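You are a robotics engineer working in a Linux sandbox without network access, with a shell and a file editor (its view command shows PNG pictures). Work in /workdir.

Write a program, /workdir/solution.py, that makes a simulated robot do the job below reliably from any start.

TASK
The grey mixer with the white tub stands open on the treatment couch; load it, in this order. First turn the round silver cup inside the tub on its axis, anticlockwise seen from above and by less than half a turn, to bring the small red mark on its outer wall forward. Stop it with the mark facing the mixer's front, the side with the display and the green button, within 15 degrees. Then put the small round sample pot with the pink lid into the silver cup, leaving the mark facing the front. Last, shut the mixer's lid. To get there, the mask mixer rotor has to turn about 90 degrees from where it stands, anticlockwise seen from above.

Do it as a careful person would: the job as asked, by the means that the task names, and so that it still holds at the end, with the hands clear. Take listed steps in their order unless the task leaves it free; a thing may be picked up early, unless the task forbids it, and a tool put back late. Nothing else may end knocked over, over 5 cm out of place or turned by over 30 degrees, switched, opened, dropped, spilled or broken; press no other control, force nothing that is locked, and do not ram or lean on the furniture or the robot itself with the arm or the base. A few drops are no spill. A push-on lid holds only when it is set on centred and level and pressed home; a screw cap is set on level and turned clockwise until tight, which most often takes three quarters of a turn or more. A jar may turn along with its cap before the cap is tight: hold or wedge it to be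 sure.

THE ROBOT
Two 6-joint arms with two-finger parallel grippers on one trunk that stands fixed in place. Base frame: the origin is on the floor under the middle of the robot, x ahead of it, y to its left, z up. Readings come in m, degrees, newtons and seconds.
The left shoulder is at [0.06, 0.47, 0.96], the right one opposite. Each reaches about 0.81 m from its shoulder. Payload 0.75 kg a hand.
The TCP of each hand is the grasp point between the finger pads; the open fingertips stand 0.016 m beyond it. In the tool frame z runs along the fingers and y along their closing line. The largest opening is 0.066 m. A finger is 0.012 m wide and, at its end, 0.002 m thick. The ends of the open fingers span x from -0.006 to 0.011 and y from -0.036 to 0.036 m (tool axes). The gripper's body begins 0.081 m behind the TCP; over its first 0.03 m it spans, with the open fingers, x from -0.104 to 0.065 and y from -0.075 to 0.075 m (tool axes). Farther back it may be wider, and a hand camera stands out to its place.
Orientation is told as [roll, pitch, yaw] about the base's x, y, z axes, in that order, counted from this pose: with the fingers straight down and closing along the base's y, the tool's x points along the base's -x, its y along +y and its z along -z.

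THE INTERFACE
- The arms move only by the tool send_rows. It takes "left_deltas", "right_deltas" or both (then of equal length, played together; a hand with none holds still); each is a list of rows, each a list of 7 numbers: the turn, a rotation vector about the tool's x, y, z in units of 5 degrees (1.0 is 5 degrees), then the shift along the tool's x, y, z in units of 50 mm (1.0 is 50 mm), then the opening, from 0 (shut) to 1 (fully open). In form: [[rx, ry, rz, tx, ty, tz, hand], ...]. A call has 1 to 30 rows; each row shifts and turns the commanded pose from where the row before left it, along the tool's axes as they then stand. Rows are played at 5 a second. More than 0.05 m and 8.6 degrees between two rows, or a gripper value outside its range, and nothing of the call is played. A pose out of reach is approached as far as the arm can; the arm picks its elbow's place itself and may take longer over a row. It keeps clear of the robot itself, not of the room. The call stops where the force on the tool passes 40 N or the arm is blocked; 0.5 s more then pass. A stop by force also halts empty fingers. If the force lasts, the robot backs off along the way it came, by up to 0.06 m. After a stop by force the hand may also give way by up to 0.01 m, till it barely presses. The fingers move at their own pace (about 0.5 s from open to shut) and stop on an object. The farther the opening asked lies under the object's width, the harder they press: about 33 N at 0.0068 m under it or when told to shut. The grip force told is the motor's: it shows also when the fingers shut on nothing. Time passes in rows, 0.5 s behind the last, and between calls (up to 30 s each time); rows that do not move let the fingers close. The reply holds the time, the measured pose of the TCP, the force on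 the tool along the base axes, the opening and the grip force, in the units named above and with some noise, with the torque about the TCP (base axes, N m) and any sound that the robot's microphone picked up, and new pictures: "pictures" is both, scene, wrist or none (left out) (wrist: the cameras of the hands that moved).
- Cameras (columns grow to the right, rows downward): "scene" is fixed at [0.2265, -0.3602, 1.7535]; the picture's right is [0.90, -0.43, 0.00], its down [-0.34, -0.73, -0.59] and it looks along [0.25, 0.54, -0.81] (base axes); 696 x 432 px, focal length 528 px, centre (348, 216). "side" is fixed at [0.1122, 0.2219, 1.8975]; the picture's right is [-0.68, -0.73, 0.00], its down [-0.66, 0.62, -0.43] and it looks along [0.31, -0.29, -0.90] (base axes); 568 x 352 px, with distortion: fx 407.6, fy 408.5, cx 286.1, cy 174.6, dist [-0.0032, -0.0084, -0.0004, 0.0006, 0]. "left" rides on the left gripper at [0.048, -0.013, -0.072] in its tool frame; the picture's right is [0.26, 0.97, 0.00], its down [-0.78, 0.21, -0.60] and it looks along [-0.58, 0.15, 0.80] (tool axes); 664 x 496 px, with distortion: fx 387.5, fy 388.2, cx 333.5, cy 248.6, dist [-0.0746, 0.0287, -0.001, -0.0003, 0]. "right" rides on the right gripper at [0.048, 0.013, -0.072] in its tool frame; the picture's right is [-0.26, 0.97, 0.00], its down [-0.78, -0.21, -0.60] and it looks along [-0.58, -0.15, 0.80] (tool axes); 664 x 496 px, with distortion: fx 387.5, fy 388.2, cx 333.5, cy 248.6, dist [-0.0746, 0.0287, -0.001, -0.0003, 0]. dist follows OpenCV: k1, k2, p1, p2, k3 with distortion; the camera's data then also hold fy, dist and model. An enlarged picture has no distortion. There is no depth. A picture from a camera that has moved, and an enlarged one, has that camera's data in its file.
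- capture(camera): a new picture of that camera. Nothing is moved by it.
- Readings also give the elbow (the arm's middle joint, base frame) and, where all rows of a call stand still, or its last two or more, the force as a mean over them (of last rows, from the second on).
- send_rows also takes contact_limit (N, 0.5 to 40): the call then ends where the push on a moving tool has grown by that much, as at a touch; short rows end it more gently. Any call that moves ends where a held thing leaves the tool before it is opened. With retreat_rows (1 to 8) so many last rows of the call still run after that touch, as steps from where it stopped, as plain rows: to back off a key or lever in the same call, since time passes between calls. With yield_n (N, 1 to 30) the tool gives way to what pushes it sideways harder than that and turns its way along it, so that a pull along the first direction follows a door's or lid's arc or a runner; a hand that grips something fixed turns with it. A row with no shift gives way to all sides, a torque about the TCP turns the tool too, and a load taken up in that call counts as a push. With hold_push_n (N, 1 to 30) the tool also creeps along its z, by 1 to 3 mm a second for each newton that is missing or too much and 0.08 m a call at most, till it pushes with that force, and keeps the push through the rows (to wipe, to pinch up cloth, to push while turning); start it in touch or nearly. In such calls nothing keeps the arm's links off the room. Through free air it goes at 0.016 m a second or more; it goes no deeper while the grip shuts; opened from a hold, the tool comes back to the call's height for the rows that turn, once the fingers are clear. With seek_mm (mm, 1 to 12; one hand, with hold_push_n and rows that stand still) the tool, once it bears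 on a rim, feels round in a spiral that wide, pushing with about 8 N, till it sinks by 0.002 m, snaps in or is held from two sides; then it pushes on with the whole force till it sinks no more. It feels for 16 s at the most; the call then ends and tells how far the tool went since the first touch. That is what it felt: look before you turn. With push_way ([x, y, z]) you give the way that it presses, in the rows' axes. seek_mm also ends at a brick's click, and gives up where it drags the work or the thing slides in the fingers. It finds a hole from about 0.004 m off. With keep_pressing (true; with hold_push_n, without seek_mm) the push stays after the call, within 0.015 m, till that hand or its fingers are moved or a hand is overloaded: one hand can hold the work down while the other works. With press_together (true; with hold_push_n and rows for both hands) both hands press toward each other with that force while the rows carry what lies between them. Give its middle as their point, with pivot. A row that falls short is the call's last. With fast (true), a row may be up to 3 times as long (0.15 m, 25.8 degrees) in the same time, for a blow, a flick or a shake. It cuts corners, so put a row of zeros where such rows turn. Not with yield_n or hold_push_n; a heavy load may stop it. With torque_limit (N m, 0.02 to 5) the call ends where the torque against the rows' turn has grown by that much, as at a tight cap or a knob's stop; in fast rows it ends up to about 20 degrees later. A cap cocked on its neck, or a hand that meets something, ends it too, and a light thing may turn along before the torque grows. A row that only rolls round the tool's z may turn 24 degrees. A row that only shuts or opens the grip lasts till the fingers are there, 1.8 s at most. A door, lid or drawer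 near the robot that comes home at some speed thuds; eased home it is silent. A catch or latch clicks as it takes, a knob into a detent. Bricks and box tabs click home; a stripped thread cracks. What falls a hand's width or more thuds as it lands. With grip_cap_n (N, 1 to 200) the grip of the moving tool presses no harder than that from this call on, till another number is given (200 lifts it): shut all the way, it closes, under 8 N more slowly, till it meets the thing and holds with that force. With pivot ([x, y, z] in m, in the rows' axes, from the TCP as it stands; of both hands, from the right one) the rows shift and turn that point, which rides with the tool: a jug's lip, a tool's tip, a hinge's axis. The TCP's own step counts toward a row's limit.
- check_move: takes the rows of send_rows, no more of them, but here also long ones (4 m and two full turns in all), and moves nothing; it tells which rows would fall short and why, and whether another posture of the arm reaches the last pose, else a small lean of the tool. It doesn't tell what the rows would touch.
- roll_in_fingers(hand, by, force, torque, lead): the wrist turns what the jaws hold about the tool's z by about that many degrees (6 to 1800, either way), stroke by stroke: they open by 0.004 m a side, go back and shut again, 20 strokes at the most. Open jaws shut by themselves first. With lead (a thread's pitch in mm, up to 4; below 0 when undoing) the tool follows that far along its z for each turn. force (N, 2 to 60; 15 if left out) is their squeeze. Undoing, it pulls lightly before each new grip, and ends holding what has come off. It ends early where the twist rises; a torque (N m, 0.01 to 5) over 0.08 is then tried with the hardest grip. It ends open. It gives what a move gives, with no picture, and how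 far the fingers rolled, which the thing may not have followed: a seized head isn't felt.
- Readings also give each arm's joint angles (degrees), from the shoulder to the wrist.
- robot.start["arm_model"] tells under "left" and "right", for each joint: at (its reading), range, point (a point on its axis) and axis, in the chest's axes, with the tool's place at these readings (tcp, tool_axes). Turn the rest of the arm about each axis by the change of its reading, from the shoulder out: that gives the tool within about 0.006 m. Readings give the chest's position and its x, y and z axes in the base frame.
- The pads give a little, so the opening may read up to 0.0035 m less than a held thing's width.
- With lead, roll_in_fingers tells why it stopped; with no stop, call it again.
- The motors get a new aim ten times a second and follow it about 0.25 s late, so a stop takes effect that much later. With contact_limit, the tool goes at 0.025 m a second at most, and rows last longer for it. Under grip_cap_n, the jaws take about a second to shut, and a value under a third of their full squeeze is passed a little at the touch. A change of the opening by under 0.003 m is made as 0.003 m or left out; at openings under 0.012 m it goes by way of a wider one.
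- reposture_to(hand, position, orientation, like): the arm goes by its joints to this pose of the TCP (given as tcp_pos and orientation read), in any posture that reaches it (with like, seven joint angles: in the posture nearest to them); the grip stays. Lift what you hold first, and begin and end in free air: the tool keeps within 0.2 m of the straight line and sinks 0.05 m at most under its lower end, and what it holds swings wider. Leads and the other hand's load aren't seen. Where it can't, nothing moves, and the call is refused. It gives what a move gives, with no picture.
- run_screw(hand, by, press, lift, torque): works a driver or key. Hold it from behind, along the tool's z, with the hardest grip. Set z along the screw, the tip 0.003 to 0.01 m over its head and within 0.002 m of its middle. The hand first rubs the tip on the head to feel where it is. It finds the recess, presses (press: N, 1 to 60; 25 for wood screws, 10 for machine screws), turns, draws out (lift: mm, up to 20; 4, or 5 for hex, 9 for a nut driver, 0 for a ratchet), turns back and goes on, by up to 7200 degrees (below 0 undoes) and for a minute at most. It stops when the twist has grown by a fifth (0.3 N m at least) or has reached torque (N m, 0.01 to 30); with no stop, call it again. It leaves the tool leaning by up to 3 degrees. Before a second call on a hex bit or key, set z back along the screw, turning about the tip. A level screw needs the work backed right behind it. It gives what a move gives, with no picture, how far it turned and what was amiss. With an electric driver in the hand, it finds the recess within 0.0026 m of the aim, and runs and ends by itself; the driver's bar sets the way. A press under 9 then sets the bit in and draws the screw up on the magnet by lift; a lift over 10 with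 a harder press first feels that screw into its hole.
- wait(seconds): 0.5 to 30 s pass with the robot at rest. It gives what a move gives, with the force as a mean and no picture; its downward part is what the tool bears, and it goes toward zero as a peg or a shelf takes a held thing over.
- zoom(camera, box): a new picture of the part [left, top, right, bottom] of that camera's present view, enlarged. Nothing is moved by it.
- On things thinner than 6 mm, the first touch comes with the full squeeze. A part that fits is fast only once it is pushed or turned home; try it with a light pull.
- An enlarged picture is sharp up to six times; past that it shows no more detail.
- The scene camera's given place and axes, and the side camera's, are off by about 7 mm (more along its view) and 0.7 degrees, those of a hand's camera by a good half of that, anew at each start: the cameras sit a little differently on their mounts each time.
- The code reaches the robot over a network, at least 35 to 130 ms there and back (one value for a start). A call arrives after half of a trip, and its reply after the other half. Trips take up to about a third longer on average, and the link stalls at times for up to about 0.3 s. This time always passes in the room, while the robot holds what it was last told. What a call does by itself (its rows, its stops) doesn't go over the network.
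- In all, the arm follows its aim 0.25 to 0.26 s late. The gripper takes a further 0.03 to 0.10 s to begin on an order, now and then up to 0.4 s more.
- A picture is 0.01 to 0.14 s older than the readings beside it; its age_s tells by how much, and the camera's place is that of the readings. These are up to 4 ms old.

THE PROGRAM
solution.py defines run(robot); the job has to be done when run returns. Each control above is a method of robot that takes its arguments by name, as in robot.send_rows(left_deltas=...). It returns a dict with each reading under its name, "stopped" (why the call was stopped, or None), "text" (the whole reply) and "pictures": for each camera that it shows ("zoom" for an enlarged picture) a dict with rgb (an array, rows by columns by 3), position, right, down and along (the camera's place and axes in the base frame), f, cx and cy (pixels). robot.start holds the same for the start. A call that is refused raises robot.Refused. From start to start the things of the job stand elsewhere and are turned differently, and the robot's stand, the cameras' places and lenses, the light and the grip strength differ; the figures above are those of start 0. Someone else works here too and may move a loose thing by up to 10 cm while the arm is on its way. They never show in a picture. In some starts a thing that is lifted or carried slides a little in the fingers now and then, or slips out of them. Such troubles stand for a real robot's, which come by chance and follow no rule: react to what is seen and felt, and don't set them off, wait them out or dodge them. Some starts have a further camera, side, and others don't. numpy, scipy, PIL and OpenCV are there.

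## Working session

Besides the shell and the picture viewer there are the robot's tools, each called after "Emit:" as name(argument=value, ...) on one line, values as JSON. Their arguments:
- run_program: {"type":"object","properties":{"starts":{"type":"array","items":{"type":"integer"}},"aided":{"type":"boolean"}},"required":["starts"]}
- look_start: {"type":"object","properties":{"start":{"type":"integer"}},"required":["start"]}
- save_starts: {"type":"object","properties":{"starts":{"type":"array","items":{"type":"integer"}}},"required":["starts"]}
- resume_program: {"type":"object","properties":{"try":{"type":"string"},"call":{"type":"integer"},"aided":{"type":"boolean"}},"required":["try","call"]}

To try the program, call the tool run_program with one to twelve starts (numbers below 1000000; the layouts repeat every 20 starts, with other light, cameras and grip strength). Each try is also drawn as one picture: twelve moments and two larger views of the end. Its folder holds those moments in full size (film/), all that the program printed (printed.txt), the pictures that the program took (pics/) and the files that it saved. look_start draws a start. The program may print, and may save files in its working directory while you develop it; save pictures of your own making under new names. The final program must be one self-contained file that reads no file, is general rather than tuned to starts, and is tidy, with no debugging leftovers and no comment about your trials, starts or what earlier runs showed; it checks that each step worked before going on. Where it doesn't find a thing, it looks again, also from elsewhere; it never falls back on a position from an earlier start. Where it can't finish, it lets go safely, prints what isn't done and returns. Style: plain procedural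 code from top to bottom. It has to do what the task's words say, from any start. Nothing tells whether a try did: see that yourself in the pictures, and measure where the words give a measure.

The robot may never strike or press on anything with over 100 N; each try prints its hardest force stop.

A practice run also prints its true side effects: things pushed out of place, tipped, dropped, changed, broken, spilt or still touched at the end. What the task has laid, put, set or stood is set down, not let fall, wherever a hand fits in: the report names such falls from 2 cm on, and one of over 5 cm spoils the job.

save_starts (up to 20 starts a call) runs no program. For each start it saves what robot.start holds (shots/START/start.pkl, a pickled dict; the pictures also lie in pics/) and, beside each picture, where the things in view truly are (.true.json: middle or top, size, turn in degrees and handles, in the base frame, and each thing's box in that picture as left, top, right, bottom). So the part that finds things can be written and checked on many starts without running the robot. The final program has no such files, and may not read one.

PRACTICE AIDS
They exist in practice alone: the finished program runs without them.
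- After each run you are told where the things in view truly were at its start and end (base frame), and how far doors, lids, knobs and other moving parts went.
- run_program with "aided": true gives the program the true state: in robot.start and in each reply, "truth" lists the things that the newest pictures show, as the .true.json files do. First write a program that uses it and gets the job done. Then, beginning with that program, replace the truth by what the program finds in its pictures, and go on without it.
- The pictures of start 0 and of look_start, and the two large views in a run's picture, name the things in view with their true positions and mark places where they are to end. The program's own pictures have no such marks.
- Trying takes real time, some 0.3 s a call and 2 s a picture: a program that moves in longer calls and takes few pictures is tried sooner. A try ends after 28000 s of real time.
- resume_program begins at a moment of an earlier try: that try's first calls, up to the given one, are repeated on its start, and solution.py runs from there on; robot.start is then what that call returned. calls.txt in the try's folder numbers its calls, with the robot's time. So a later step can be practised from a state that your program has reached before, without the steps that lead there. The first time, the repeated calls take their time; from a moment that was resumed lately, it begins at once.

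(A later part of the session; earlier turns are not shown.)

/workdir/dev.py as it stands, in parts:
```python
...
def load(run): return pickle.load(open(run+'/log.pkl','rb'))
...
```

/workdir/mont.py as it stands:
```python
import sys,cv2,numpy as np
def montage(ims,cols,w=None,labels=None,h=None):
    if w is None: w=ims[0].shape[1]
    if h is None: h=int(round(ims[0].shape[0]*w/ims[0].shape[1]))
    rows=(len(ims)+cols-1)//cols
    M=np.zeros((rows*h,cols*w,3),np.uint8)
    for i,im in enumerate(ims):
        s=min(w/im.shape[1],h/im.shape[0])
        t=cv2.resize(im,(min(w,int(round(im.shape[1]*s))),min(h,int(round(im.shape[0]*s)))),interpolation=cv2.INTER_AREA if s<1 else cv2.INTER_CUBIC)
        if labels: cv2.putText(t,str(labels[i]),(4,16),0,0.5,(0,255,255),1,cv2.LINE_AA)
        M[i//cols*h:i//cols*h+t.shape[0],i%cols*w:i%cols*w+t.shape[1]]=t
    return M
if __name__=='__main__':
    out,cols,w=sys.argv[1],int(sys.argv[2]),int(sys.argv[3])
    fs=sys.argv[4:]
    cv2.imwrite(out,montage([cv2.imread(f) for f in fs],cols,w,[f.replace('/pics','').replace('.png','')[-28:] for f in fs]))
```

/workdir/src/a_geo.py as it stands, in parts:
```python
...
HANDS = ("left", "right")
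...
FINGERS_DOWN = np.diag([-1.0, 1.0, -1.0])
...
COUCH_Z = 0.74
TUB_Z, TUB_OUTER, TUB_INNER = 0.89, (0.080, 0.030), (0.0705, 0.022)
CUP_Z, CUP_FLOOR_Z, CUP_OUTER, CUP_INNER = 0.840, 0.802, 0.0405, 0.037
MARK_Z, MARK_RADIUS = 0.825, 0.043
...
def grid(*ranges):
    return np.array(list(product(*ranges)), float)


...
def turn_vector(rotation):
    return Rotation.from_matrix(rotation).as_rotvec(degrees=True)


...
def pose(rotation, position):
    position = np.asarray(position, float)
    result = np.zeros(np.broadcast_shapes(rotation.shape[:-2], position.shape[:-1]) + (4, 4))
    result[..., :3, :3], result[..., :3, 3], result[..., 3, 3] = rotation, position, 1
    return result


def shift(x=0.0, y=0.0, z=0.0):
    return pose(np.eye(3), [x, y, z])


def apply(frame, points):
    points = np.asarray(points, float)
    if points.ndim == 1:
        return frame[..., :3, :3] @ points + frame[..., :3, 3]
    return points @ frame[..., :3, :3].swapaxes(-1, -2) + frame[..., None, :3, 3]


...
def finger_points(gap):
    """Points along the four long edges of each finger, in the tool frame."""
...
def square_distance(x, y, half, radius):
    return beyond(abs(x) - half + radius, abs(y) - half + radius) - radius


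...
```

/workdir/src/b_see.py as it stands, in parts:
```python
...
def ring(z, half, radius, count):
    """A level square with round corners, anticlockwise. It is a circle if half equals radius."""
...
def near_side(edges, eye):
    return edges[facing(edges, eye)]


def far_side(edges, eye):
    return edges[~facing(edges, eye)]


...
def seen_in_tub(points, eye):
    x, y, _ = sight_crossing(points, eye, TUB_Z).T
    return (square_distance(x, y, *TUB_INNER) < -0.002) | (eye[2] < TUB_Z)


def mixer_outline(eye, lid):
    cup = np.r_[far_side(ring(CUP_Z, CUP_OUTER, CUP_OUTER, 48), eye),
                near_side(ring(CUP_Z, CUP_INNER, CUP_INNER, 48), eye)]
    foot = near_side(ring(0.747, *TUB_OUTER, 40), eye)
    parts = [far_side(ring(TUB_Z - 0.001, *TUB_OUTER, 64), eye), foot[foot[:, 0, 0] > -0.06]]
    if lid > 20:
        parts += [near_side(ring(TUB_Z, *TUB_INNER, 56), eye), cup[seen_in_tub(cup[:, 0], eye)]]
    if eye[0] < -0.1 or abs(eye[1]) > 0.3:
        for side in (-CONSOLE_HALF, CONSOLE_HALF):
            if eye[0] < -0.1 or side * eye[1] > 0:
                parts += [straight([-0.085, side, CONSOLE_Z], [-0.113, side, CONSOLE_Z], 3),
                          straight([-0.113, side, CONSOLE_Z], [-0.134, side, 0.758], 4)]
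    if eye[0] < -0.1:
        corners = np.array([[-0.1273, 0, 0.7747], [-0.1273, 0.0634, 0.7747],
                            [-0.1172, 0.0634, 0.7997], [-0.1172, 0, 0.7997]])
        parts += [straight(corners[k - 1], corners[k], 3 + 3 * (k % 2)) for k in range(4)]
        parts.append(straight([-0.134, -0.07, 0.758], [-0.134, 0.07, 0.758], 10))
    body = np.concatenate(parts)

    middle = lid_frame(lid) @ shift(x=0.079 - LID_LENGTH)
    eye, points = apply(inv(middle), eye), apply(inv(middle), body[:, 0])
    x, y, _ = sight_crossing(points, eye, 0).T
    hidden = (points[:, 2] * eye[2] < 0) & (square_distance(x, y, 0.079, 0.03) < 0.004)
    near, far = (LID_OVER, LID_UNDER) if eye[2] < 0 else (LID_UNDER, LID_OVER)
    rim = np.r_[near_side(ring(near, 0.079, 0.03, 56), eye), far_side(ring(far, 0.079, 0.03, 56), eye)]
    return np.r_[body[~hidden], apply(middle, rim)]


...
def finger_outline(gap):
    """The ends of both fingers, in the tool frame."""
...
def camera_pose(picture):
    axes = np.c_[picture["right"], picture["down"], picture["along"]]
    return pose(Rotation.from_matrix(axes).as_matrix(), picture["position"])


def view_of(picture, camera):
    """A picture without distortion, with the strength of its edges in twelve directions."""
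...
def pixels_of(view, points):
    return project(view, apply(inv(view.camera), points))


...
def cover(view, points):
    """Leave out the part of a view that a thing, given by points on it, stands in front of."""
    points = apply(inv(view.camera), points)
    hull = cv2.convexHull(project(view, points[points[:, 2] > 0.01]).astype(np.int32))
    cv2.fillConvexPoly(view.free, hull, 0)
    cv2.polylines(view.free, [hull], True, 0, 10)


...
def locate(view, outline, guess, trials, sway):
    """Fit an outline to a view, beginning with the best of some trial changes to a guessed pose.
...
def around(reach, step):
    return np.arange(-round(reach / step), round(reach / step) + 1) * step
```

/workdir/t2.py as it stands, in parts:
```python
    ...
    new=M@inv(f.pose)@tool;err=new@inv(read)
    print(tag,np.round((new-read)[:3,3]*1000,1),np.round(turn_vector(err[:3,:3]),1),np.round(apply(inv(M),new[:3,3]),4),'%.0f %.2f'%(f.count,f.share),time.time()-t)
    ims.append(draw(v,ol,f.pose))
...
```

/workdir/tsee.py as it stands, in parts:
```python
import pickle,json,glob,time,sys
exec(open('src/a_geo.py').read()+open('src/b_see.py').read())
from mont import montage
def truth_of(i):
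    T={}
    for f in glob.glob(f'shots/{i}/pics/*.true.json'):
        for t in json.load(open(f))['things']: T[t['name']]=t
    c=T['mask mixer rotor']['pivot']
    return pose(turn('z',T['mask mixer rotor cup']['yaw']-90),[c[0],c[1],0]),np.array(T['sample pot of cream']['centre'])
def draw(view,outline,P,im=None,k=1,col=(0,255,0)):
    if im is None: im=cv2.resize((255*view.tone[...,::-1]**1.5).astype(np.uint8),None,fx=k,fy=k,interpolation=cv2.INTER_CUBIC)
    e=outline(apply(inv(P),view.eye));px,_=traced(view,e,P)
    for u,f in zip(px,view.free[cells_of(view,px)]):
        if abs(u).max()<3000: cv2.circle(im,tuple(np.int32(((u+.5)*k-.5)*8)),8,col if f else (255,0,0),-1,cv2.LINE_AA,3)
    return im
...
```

View /workdir/v/b.png

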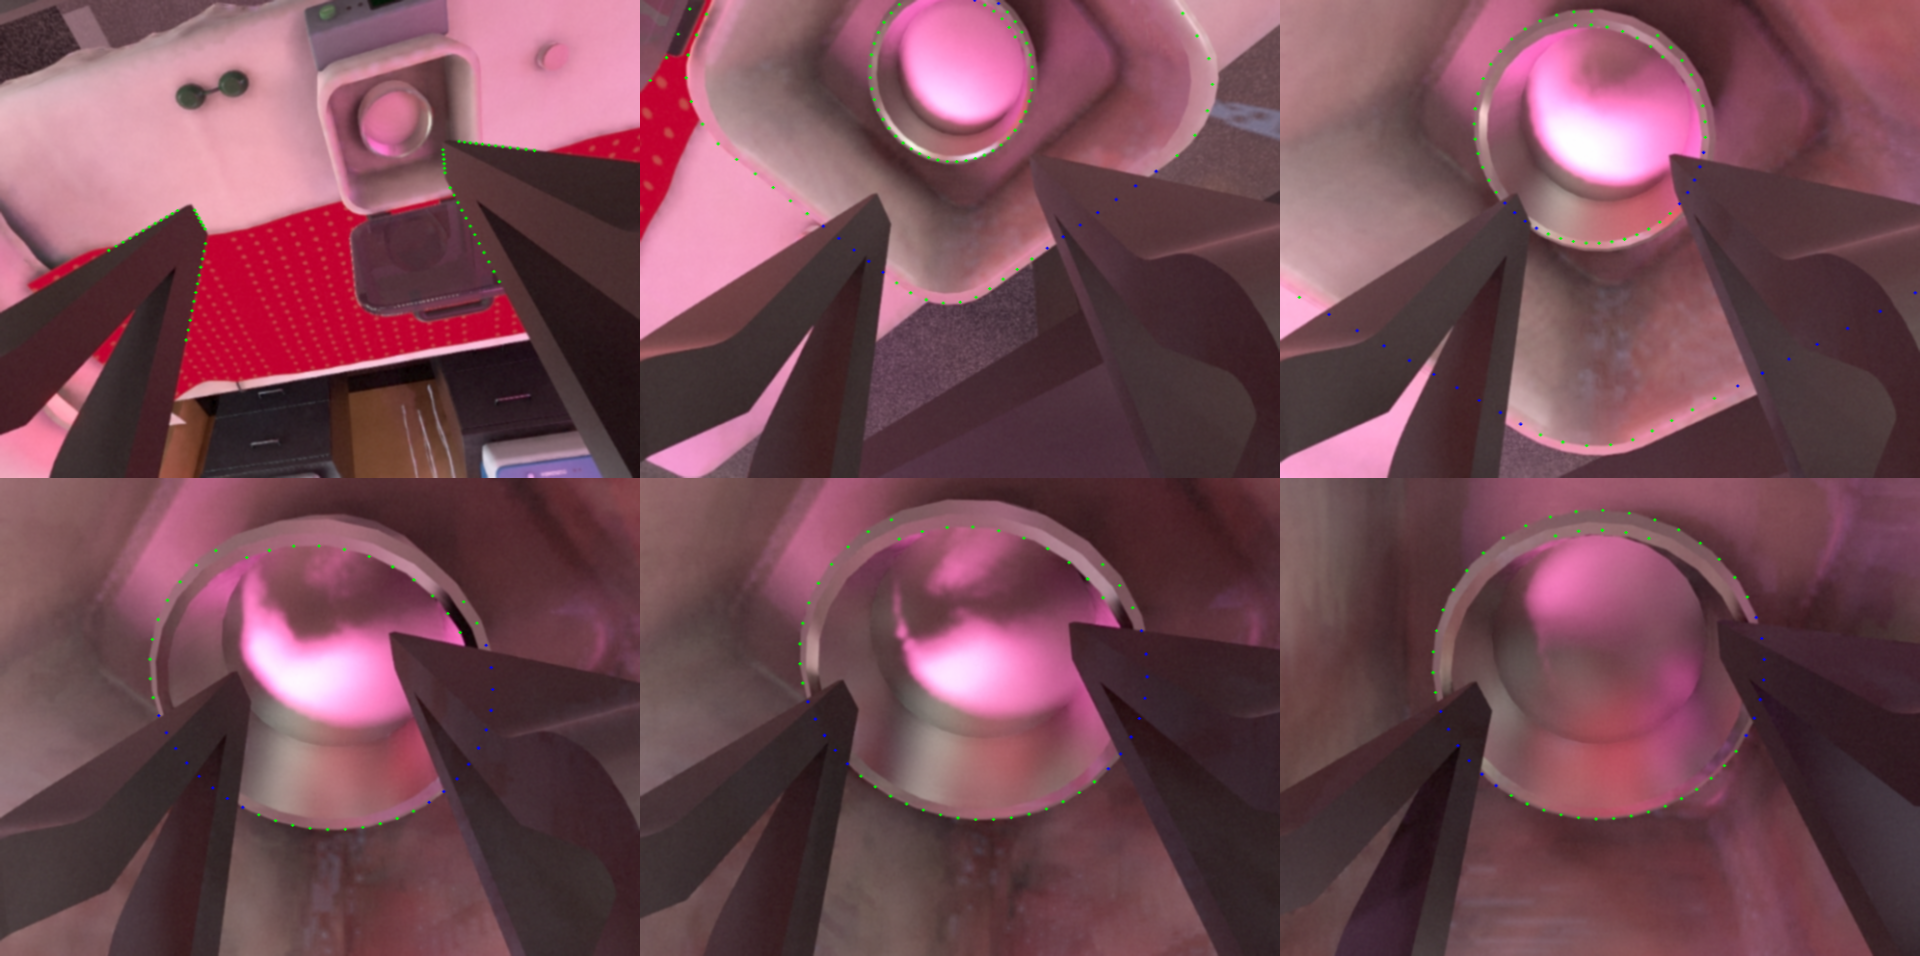

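```bash
cd /workdir && python - <<'E'
import re
s=open('src/b_see.py').read()
a=s.index('def mixer_outline');b=s.index('    if eye[0] < -0.1 or abs')
s=s[:a]+'''def mixer_outline(eye, lid):
    outer, inner = ring(TUB_Z - TUB_BEVEL, *TUB_OUTER, 64), ring(TUB_Z, *TUB_INNER, 56)
    cup = np.r_[ring(CUP_Z, CUP_OUTER, CUP_OUTER, 40), ring(CUP_Z, CUP_INNER, CUP_INNER, 40)]
    foot = near_side(ring(0.747, *TUB_OUTER, 40), eye)
    parts = [far_side(outer, eye), foot[foot[:, 0, 0] > -0.06]]
    if lid > 20:
        above = eye[2] < 1.1 and abs(eye[:2]).max() < 0.15
        parts += [inner if above else near_side(inner, eye), cup[seen_in_tub(cup[:, 0], eye)]]
'''+s[b:]
open('src/b_see.py','w').write(s)
s=open('src/a_geo.py').read()
s=s.replace('CUP_Z, CUP_FLOOR_Z','TUB_BEVEL = 0.001\nCUP_Z, CUP_FLOOR_Z',1)
open('src/a_geo.py','w').write(s)
E
cat > t3.py <<'E'
import tsee
from tsee import *
def readpose(r,h): return pose(Rotation.from_euler('xyz',r[h+'_orientation'],degrees=True).as_matrix()@FINGERS_DOWN,r[h+'_tcp_pos'])
V=[]
for run,i,h,tags in (('005_start2',2,'right',[('above',.04),('near',.04),('in',.04),('open',.06),('rolled',.06)]),('003_start10',10,'left',[('topz',.066),('toplz',.066),('top',.066),('topl',.066)]),('004_start2',2,'right',[('diag',.066)]),('004_start14',14,'right',[('diag',.066)])):
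    L=dict(pickle.load(open(f'runs/{run}/log.pkl','rb')));M,pot=truth_of(i)
    s=pickle.load(open(f'shots/{i}/start.pkl','rb'))
    p=s['pictures'][h];mount=inv(readpose(s,h))@camera_pose(p)
    f=locate(view_of(p,mount),lambda e:finger_outline(.066),np.eye(4),grid([0],*[around(.01,.001)]*3),(.3,.3,.004,.004));true_mount=inv(f.pose)@mount
    for tag,g in tags:
        p=list(L[tag]['pictures'].values())[0];tool=camera_pose(p)@inv(mount)
        v=view_of(p,tool@true_mount)
        for fp in finger_points(g): cover(v,apply(tool,fp))
        ol=lambda eye:mixer_outline(eye,85);d=norm(v.eye-apply(M,[0,0,CUP_Z]))
        f=locate(v,ol,M,grid(around(6,3),around(d*.15,d*.008),around(d*.15,d*.008),around(.01,.005)),(3,3,.015,.01))
        V.append(dict(v=v,f=f,tag=tag,M=M,tool=tool))
def total():
    t=0
    for w in V:
        w['g']=locate(w['v'],ol,w['f'].pose,grid([0],[0],[0],[0]),(3,3,.015,.01));t+=w['g'].share
    return t/len(V)
def setp(x):
    tsee.TUB_BEVEL,tsee.CUP_Z,tsee.CUP_OUTER,tsee.CUP_INNER=x[:4];tsee.TUB_INNER=tuple(x[4:6]);tsee.TUB_OUTER=(.08,x[6])
x=np.array([.001,.84,.0405,.037,.0705,.022,.03]);best=total();print(best)
for rep,st in enumerate((.001,.0005,.0005,.0003)):
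    for k in range(7):
        for d in (-2,-1,1,2):
            y=x.copy();y[k]+=d*st*(2 if k in(1,5,6) else 1);setp(y);t=total()
            if t>best: best,x=t,y
    setp(x);total()
    for w in V: w['f']=w['g']
    best=total();print(np.round(x,4),best)
for w in V:
    new=w['M']@inv(w['g'].pose)@w['tool'];print(w['tag'],np.round((new-w['tool'])[:3,3]*1000,1),np.round(turn_vector((new@inv(w['tool']))[:3,:3]),1),'%.2f'%w['g'].share)
cv2.imwrite('v/b.png',montage([draw(w['v'],ol,w['g'].pose) for w in V[:7]+V[9:]],3,640))
E
OMP_NUM_THREADS=1 python t3.py
```

```text
0.6083359351091958
[0.001  0.84   0.0415 0.037  0.0695 0.016  0.03  ] 0.7864016826976443
[0.0015 0.84   0.0415 0.037  0.0695 0.015  0.031 ] 0.7938324685005237
[0.0015 0.84   0.0415 0.037  0.0695 0.015  0.031 ] 0.7934486955691284
[0.0012 0.84   0.0415 0.037  0.0695 0.0144 0.031 ] 0.7949145406248028
above [-4.4 -2.7  0.1] [ 2.3  1.5 -1.4] 0.70
near [-3.9 -0.4  0.7] [ 1.   1.4 -1.6] 0.86
in [-3.7 -1.3  0.9] [1.  1.5 1.6] 0.86
open [-3.9 -1.1  0.7] [1.2 1.3 1.7] 0.87
rolled [-3.9 -3.3  0.9] [ 1.3  1.6 -0.6] 0.84
topz [0.8 3.4 0.2] [ 1.2  0.8 -2. ] 0.74
toplz [3.1 2.5 1.2] [ 1.2  1.3 -1.6] 0.78
top [1.8 4.3 0.9] [ 1.   1.1 -2. ] 0.84
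topl [3.2 3.6 1.6] [ 1.   1.2 -1.5] 0.75
diag [-0.4  4.6  6.1] [ 1.   2.2 -0.7] 0.76
diag [-0.3  7.1  7.8] [ 0.9 -0.5  1.1] 0.75
```

View /workdir/v/b.png

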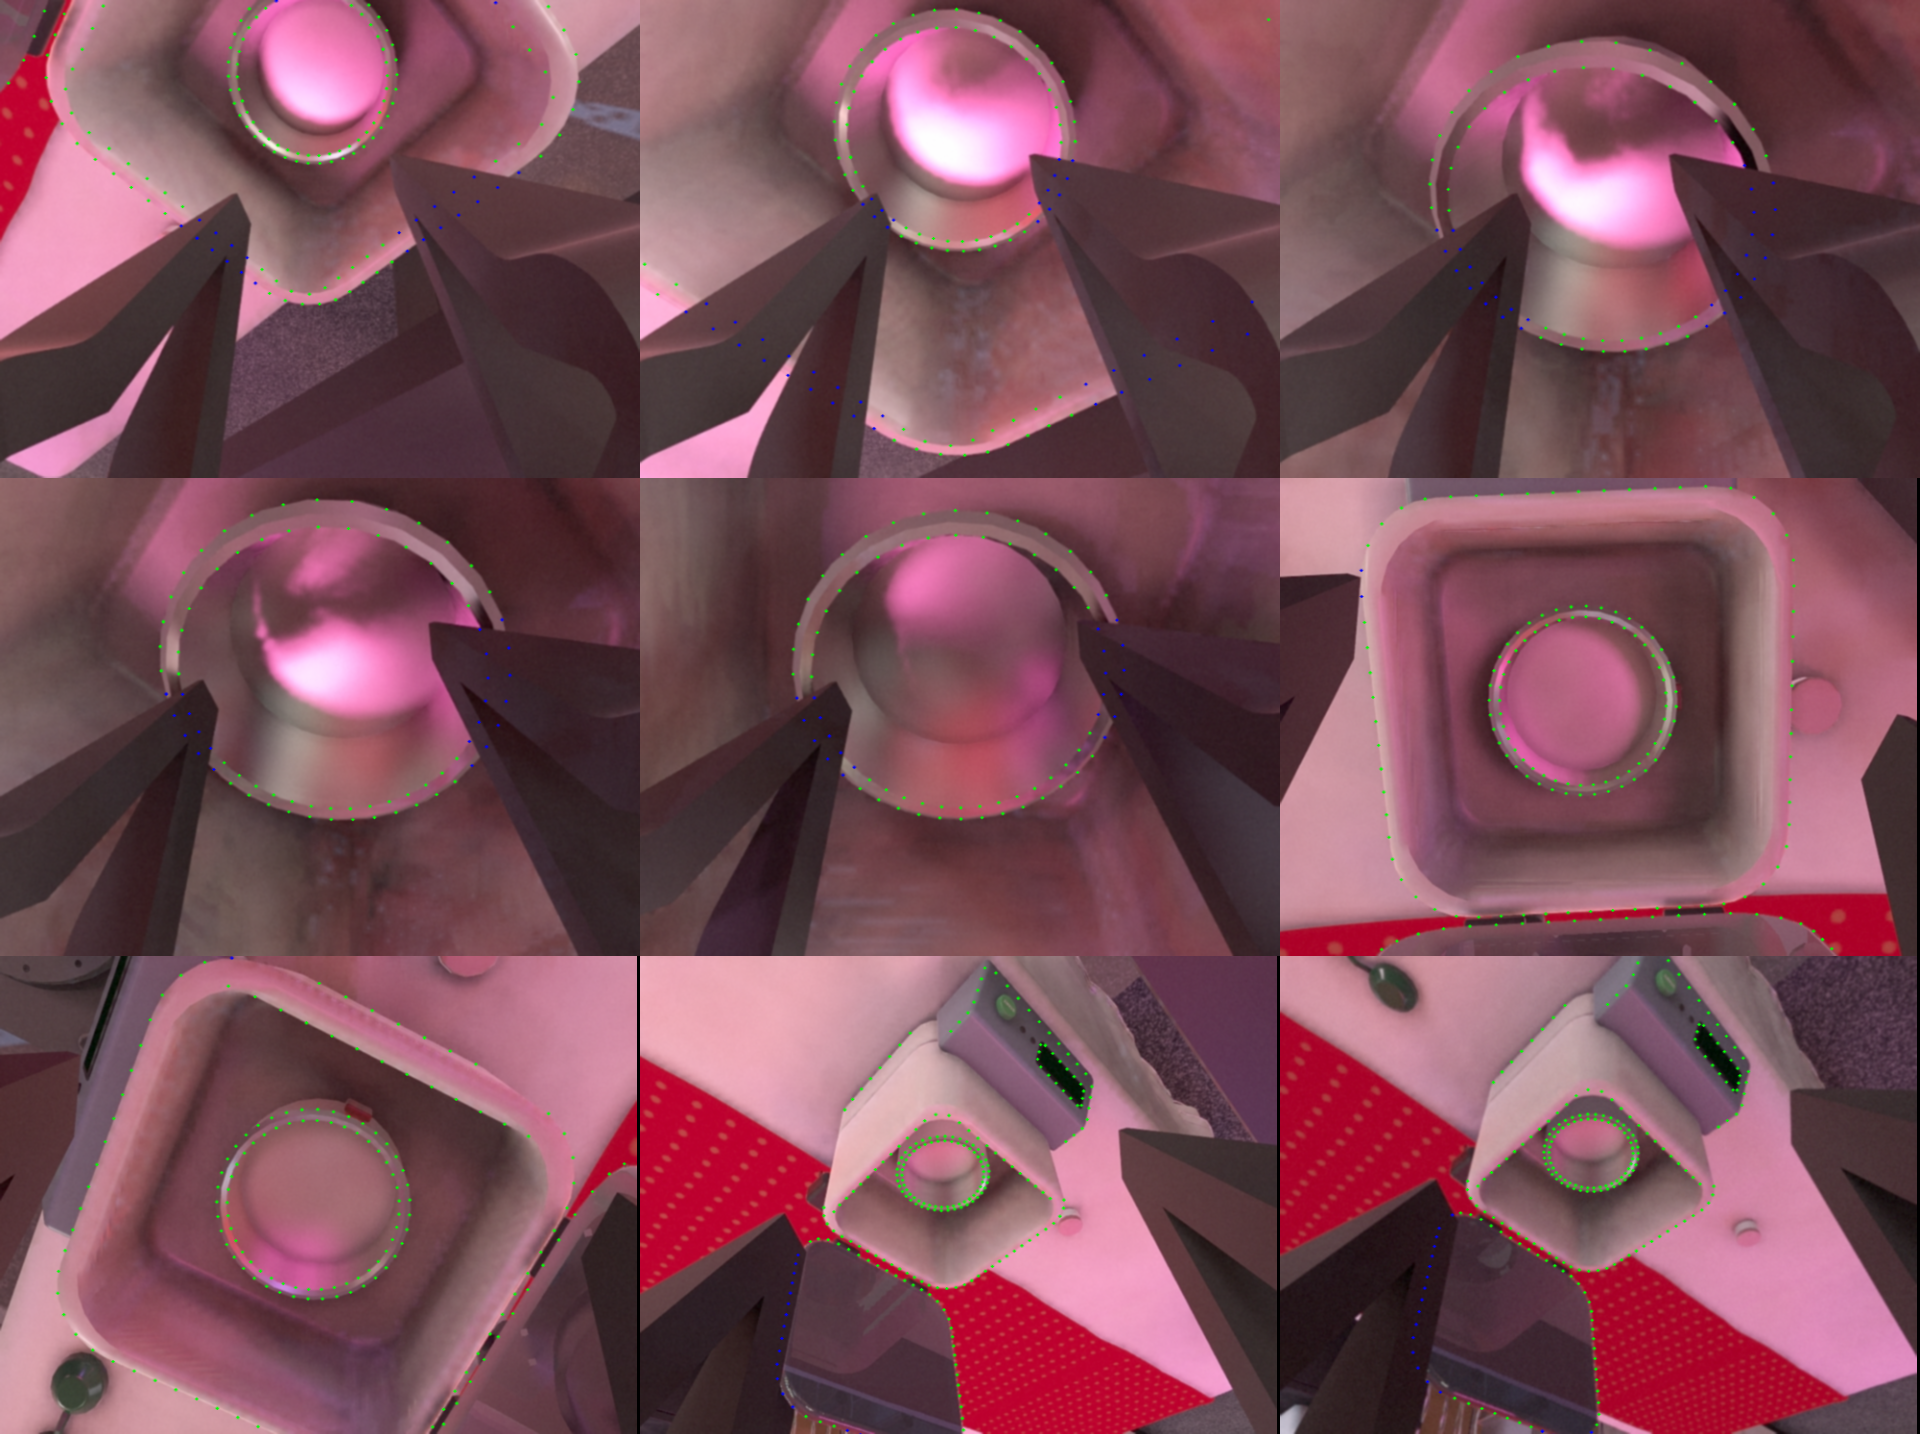

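```bash
cd /workdir && python - <<'E'
s=open('src/b_see.py').read()
s=s.replace('''        above = eye[2] < 1.1 and abs(eye[:2]).max() < 0.15
        parts += [inner if above else near_side(inner, eye), cup[seen_in_tub(cup[:, 0], eye)]]''','''        parts += [near_side(inner, eye), cup[seen_in_tub(cup[:, 0], eye)]]''').replace('TUB_Z - TUB_BEVEL','TUB_Z - 0.0012')
open('src/b_see.py','w').write(s)
s=open('src/a_geo.py').read()
s=s.replace('TUB_BEVEL = 0.001\n','').replace('(0.080, 0.030), (0.0705, 0.022)','(0.080, 0.031), (0.0695, 0.020)').replace('0.840, 0.802, 0.0405, 0.037','0.840, 0.802, 0.0415, 0.037')
open('src/a_geo.py','w').write(s)
E
cat > t4.py <<'E'
import tsee
from tsee import *
def readpose(r,h): return pose(Rotation.from_euler('xyz',r[h+'_orientation'],degrees=True).as_matrix()@FINGERS_DOWN,r[h+'_tcp_pos'])
ims=[];lab=[]
def test(name,p,tool,M,pot):
    v=view_of(p,camera_pose(p))
    if tool is not None:
        for fp in finger_points(.066): cover(v,apply(tool,fp))
    t=time.time();fits=[]
    for x,y in grid(around(.16,.08),around(.4,.08)):
        g=M@shift(x,y,COUCH_Z);u=pixels_of(v,g[:3,3])
        if (u<-60).any() or (u>np.array(v.free.shape[::-1])+60).any(): continue
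        st=max(.0015,norm(v.eye-g[:3,3])*3/v.f)
        fits.append(locate(v,pot_outline,g,grid([0],around(.04,st),around(.04,st),[0]),(.01,.01,.2,.005)))
    fits=[f for f in fits if square_distance(*apply(inv(M),f.pose[:3,3])[:2],*TUB_OUTER)>0]
    fits.sort(key=lambda f:-f.count*f.share)
    good=[f for f in fits if norm(f.pose[:2,3]-pot[:2])<.04]
    if not good: return
    b=good[0];o=[f for f in fits if norm(f.pose[:2,3]-b.pose[:2,3])>.02][0]
    print(name,'rank',[id(f) for f in fits].index(id(b)),np.round((b.pose[:3,3]-pot+[0,0,.009])*1000),'%.0f %.2f'%(b.count,b.share),'| other %.0f %.2f'%(o.count,o.share),np.round(apply(inv(M),o.pose[:3,3])[:2],2),'%.1fs'%(time.time()-t))
    for f in (b,o):
        r=int(.03*v.f/norm(v.eye-f.pose[:3,3]));k=80/r;u=pixels_of(v,f.pose[:3,3]+[0,0,.01])
        im=draw(v,pot_outline,f.pose,k=k);im=np.pad(im,((200,200),(200,200),(0,0)));x,y=np.clip(np.int32(u*k)+120,0,[im.shape[1]-160,im.shape[0]-160]);ims.append(im[y:y+160,x:x+160]);lab.append(name)
for i in range(20):
    s=pickle.load(open(f'shots/{i}/start.pkl','rb'));M,pot=truth_of(i)
    for h in HANDS:
        if any('pot' in t['name'] for t in json.load(open(f'shots/{i}/pics/000_{h}.true.json'))['things']): test(f'{i}{h}',s['pictures'][h],readpose(s,h),M,pot)
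L=dict(pickle.load(open(f'runs/003_start10/log.pkl','rb')));M,pot=truth_of(10)
for t in ('pot','top','left'): test(t,L[t]['pictures']['left'],None,M,pot)
cv2.imwrite('v/b.png',montage(ims,12,160,lab))
E
OMP_NUM_THREADS=1 python t4.py
```

```text
0left rank 0 [ 0. 24.  1.] 24 0.46 | other 17 0.50 [0.15 0.43] 0.1s
0right rank 40 [-7. 26. -0.] 2 0.10 | other 29 0.51 [ 0.17 -0.11] 0.2s
1left rank 4 [ 3.  9. -0.] 11 0.42 | other 25 0.46 [0.19 0.33] 0.1s
2right rank 0 [ 15. -10.  -3.] 33 0.61 | other 29 0.53 [-0.06 -0.19] 0.2s
3right rank 17 [ -8. -32.   0.] 15 0.43 | other 26 0.47 [ 0.04 -0.2 ] 0.2s
4left rank 0 [ 8.  9. -1.] 29 0.52 | other 7 0.13 [0.06 0.27] 0.1s
4right rank 34 [-9. 30. -0.] 4 0.12 | other 29 0.55 [-0.2  -0.42] 0.2s
5left rank 0 [-18.  32.   0.] 31 0.57 | other 16 0.68 [0.19 0.36] 0.1s
5right rank 37 [15. 20. -0.] 0 0.00 | other 30 0.54 [ 0.2  -0.11] 0.2s
6left rank 0 [16.  7. -1.] 23 0.49 | other 13 0.35 [0.1  0.45] 0.1s
6right rank 0 [31.  7. -2.] 40 0.80 | other 26 0.46 [ 0.18 -0.24] 0.2s
7left rank 7 [21. -5.  0.] 4 0.09 | other 18 0.34 [0.02 0.32] 0.1s
7right rank 0 [-6. 11. -1.] 30 0.86 | other 25 0.46 [ 0.1  -0.17] 0.2s
8left rank 0 [ 3.  5. -2.] 30 0.55 | other 22 0.52 [0.19 0.44] 0.1s
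8right rank 24 [20. 24. -0.] 2 1.00 | other 28 0.49 [ 0.15 -0.1 ] 0.2s
9left rank 0 [ 15. -21.   1.] 43 0.77 | other 28 0.50 [ 0.16 -0.1 ] 0.2s
10left rank 0 [  1. -15.  -2.] 30 0.76 | other 30 0.54 [-0.08 -0.2 ] 0.2s
11right rank 0 [-18.   3.  -3.] 26 0.72 | other 30 0.56 [ 0.13 -0.34] 0.2s
12left rank 1 [-15. -18.   0.] 30 0.54 | other 29 0.55 [-0.12 -0.09] 0.2s
12right rank 38 [ 10. -21.  -0.] 0 0.00 | other 30 0.54 [-0.12 -0.03] 0.2s
13left rank 12 [ -5. -31.  -0.] 1 0.12 | other 24 0.42 [0.15 0.42] 0.1s
14left rank 8 [24. -7. -0.] 4 0.08 | other 23 0.43 [-0.02  0.33] 0.1s
14right rank 26 [-16.  32.  -0.] 8 0.28 | other 26 0.47 [ 0.16 -0.28] 0.2s
15left rank 1 [10. 17.  0.] 13 0.38 | other 23 0.42 [0.16 0.45] 0.1s
15right rank 5 [-5. 28. -0.] 19 0.53 | other 29 0.53 [ 0.14 -0.19] 0.2s
16left rank 2 [-7. 32.  0.] 8 0.34 | other 11 0.34 [0.12 0.44] 0.1s
16right rank 0 [-9. 14. -2.] 35 0.75 | other 29 0.51 [-0.18 -0.44] 0.2s
17left rank 0 [18. 29. -2.] 27 0.48 | other 24 0.42 [0.14 0.44] 0.1s
17right rank 0 [-37.   0.   4.] 32 0.59 | other 30 0.53 [ 0.16 -0.06] 0.2s
18left rank 0 [-18.  12.  -4.] 32 0.58 | other 25 0.44 [0.13 0.41] 0.1s
pot rank 0 [ 4. -0. -6.] 43 0.80 | other 22 0.40 [0.15 0.15] 0.3s
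top rank 0 [ -2. -14.  -3.] 32 0.57 | other 25 0.44 [-0.08 -0.26] 0.3s
```

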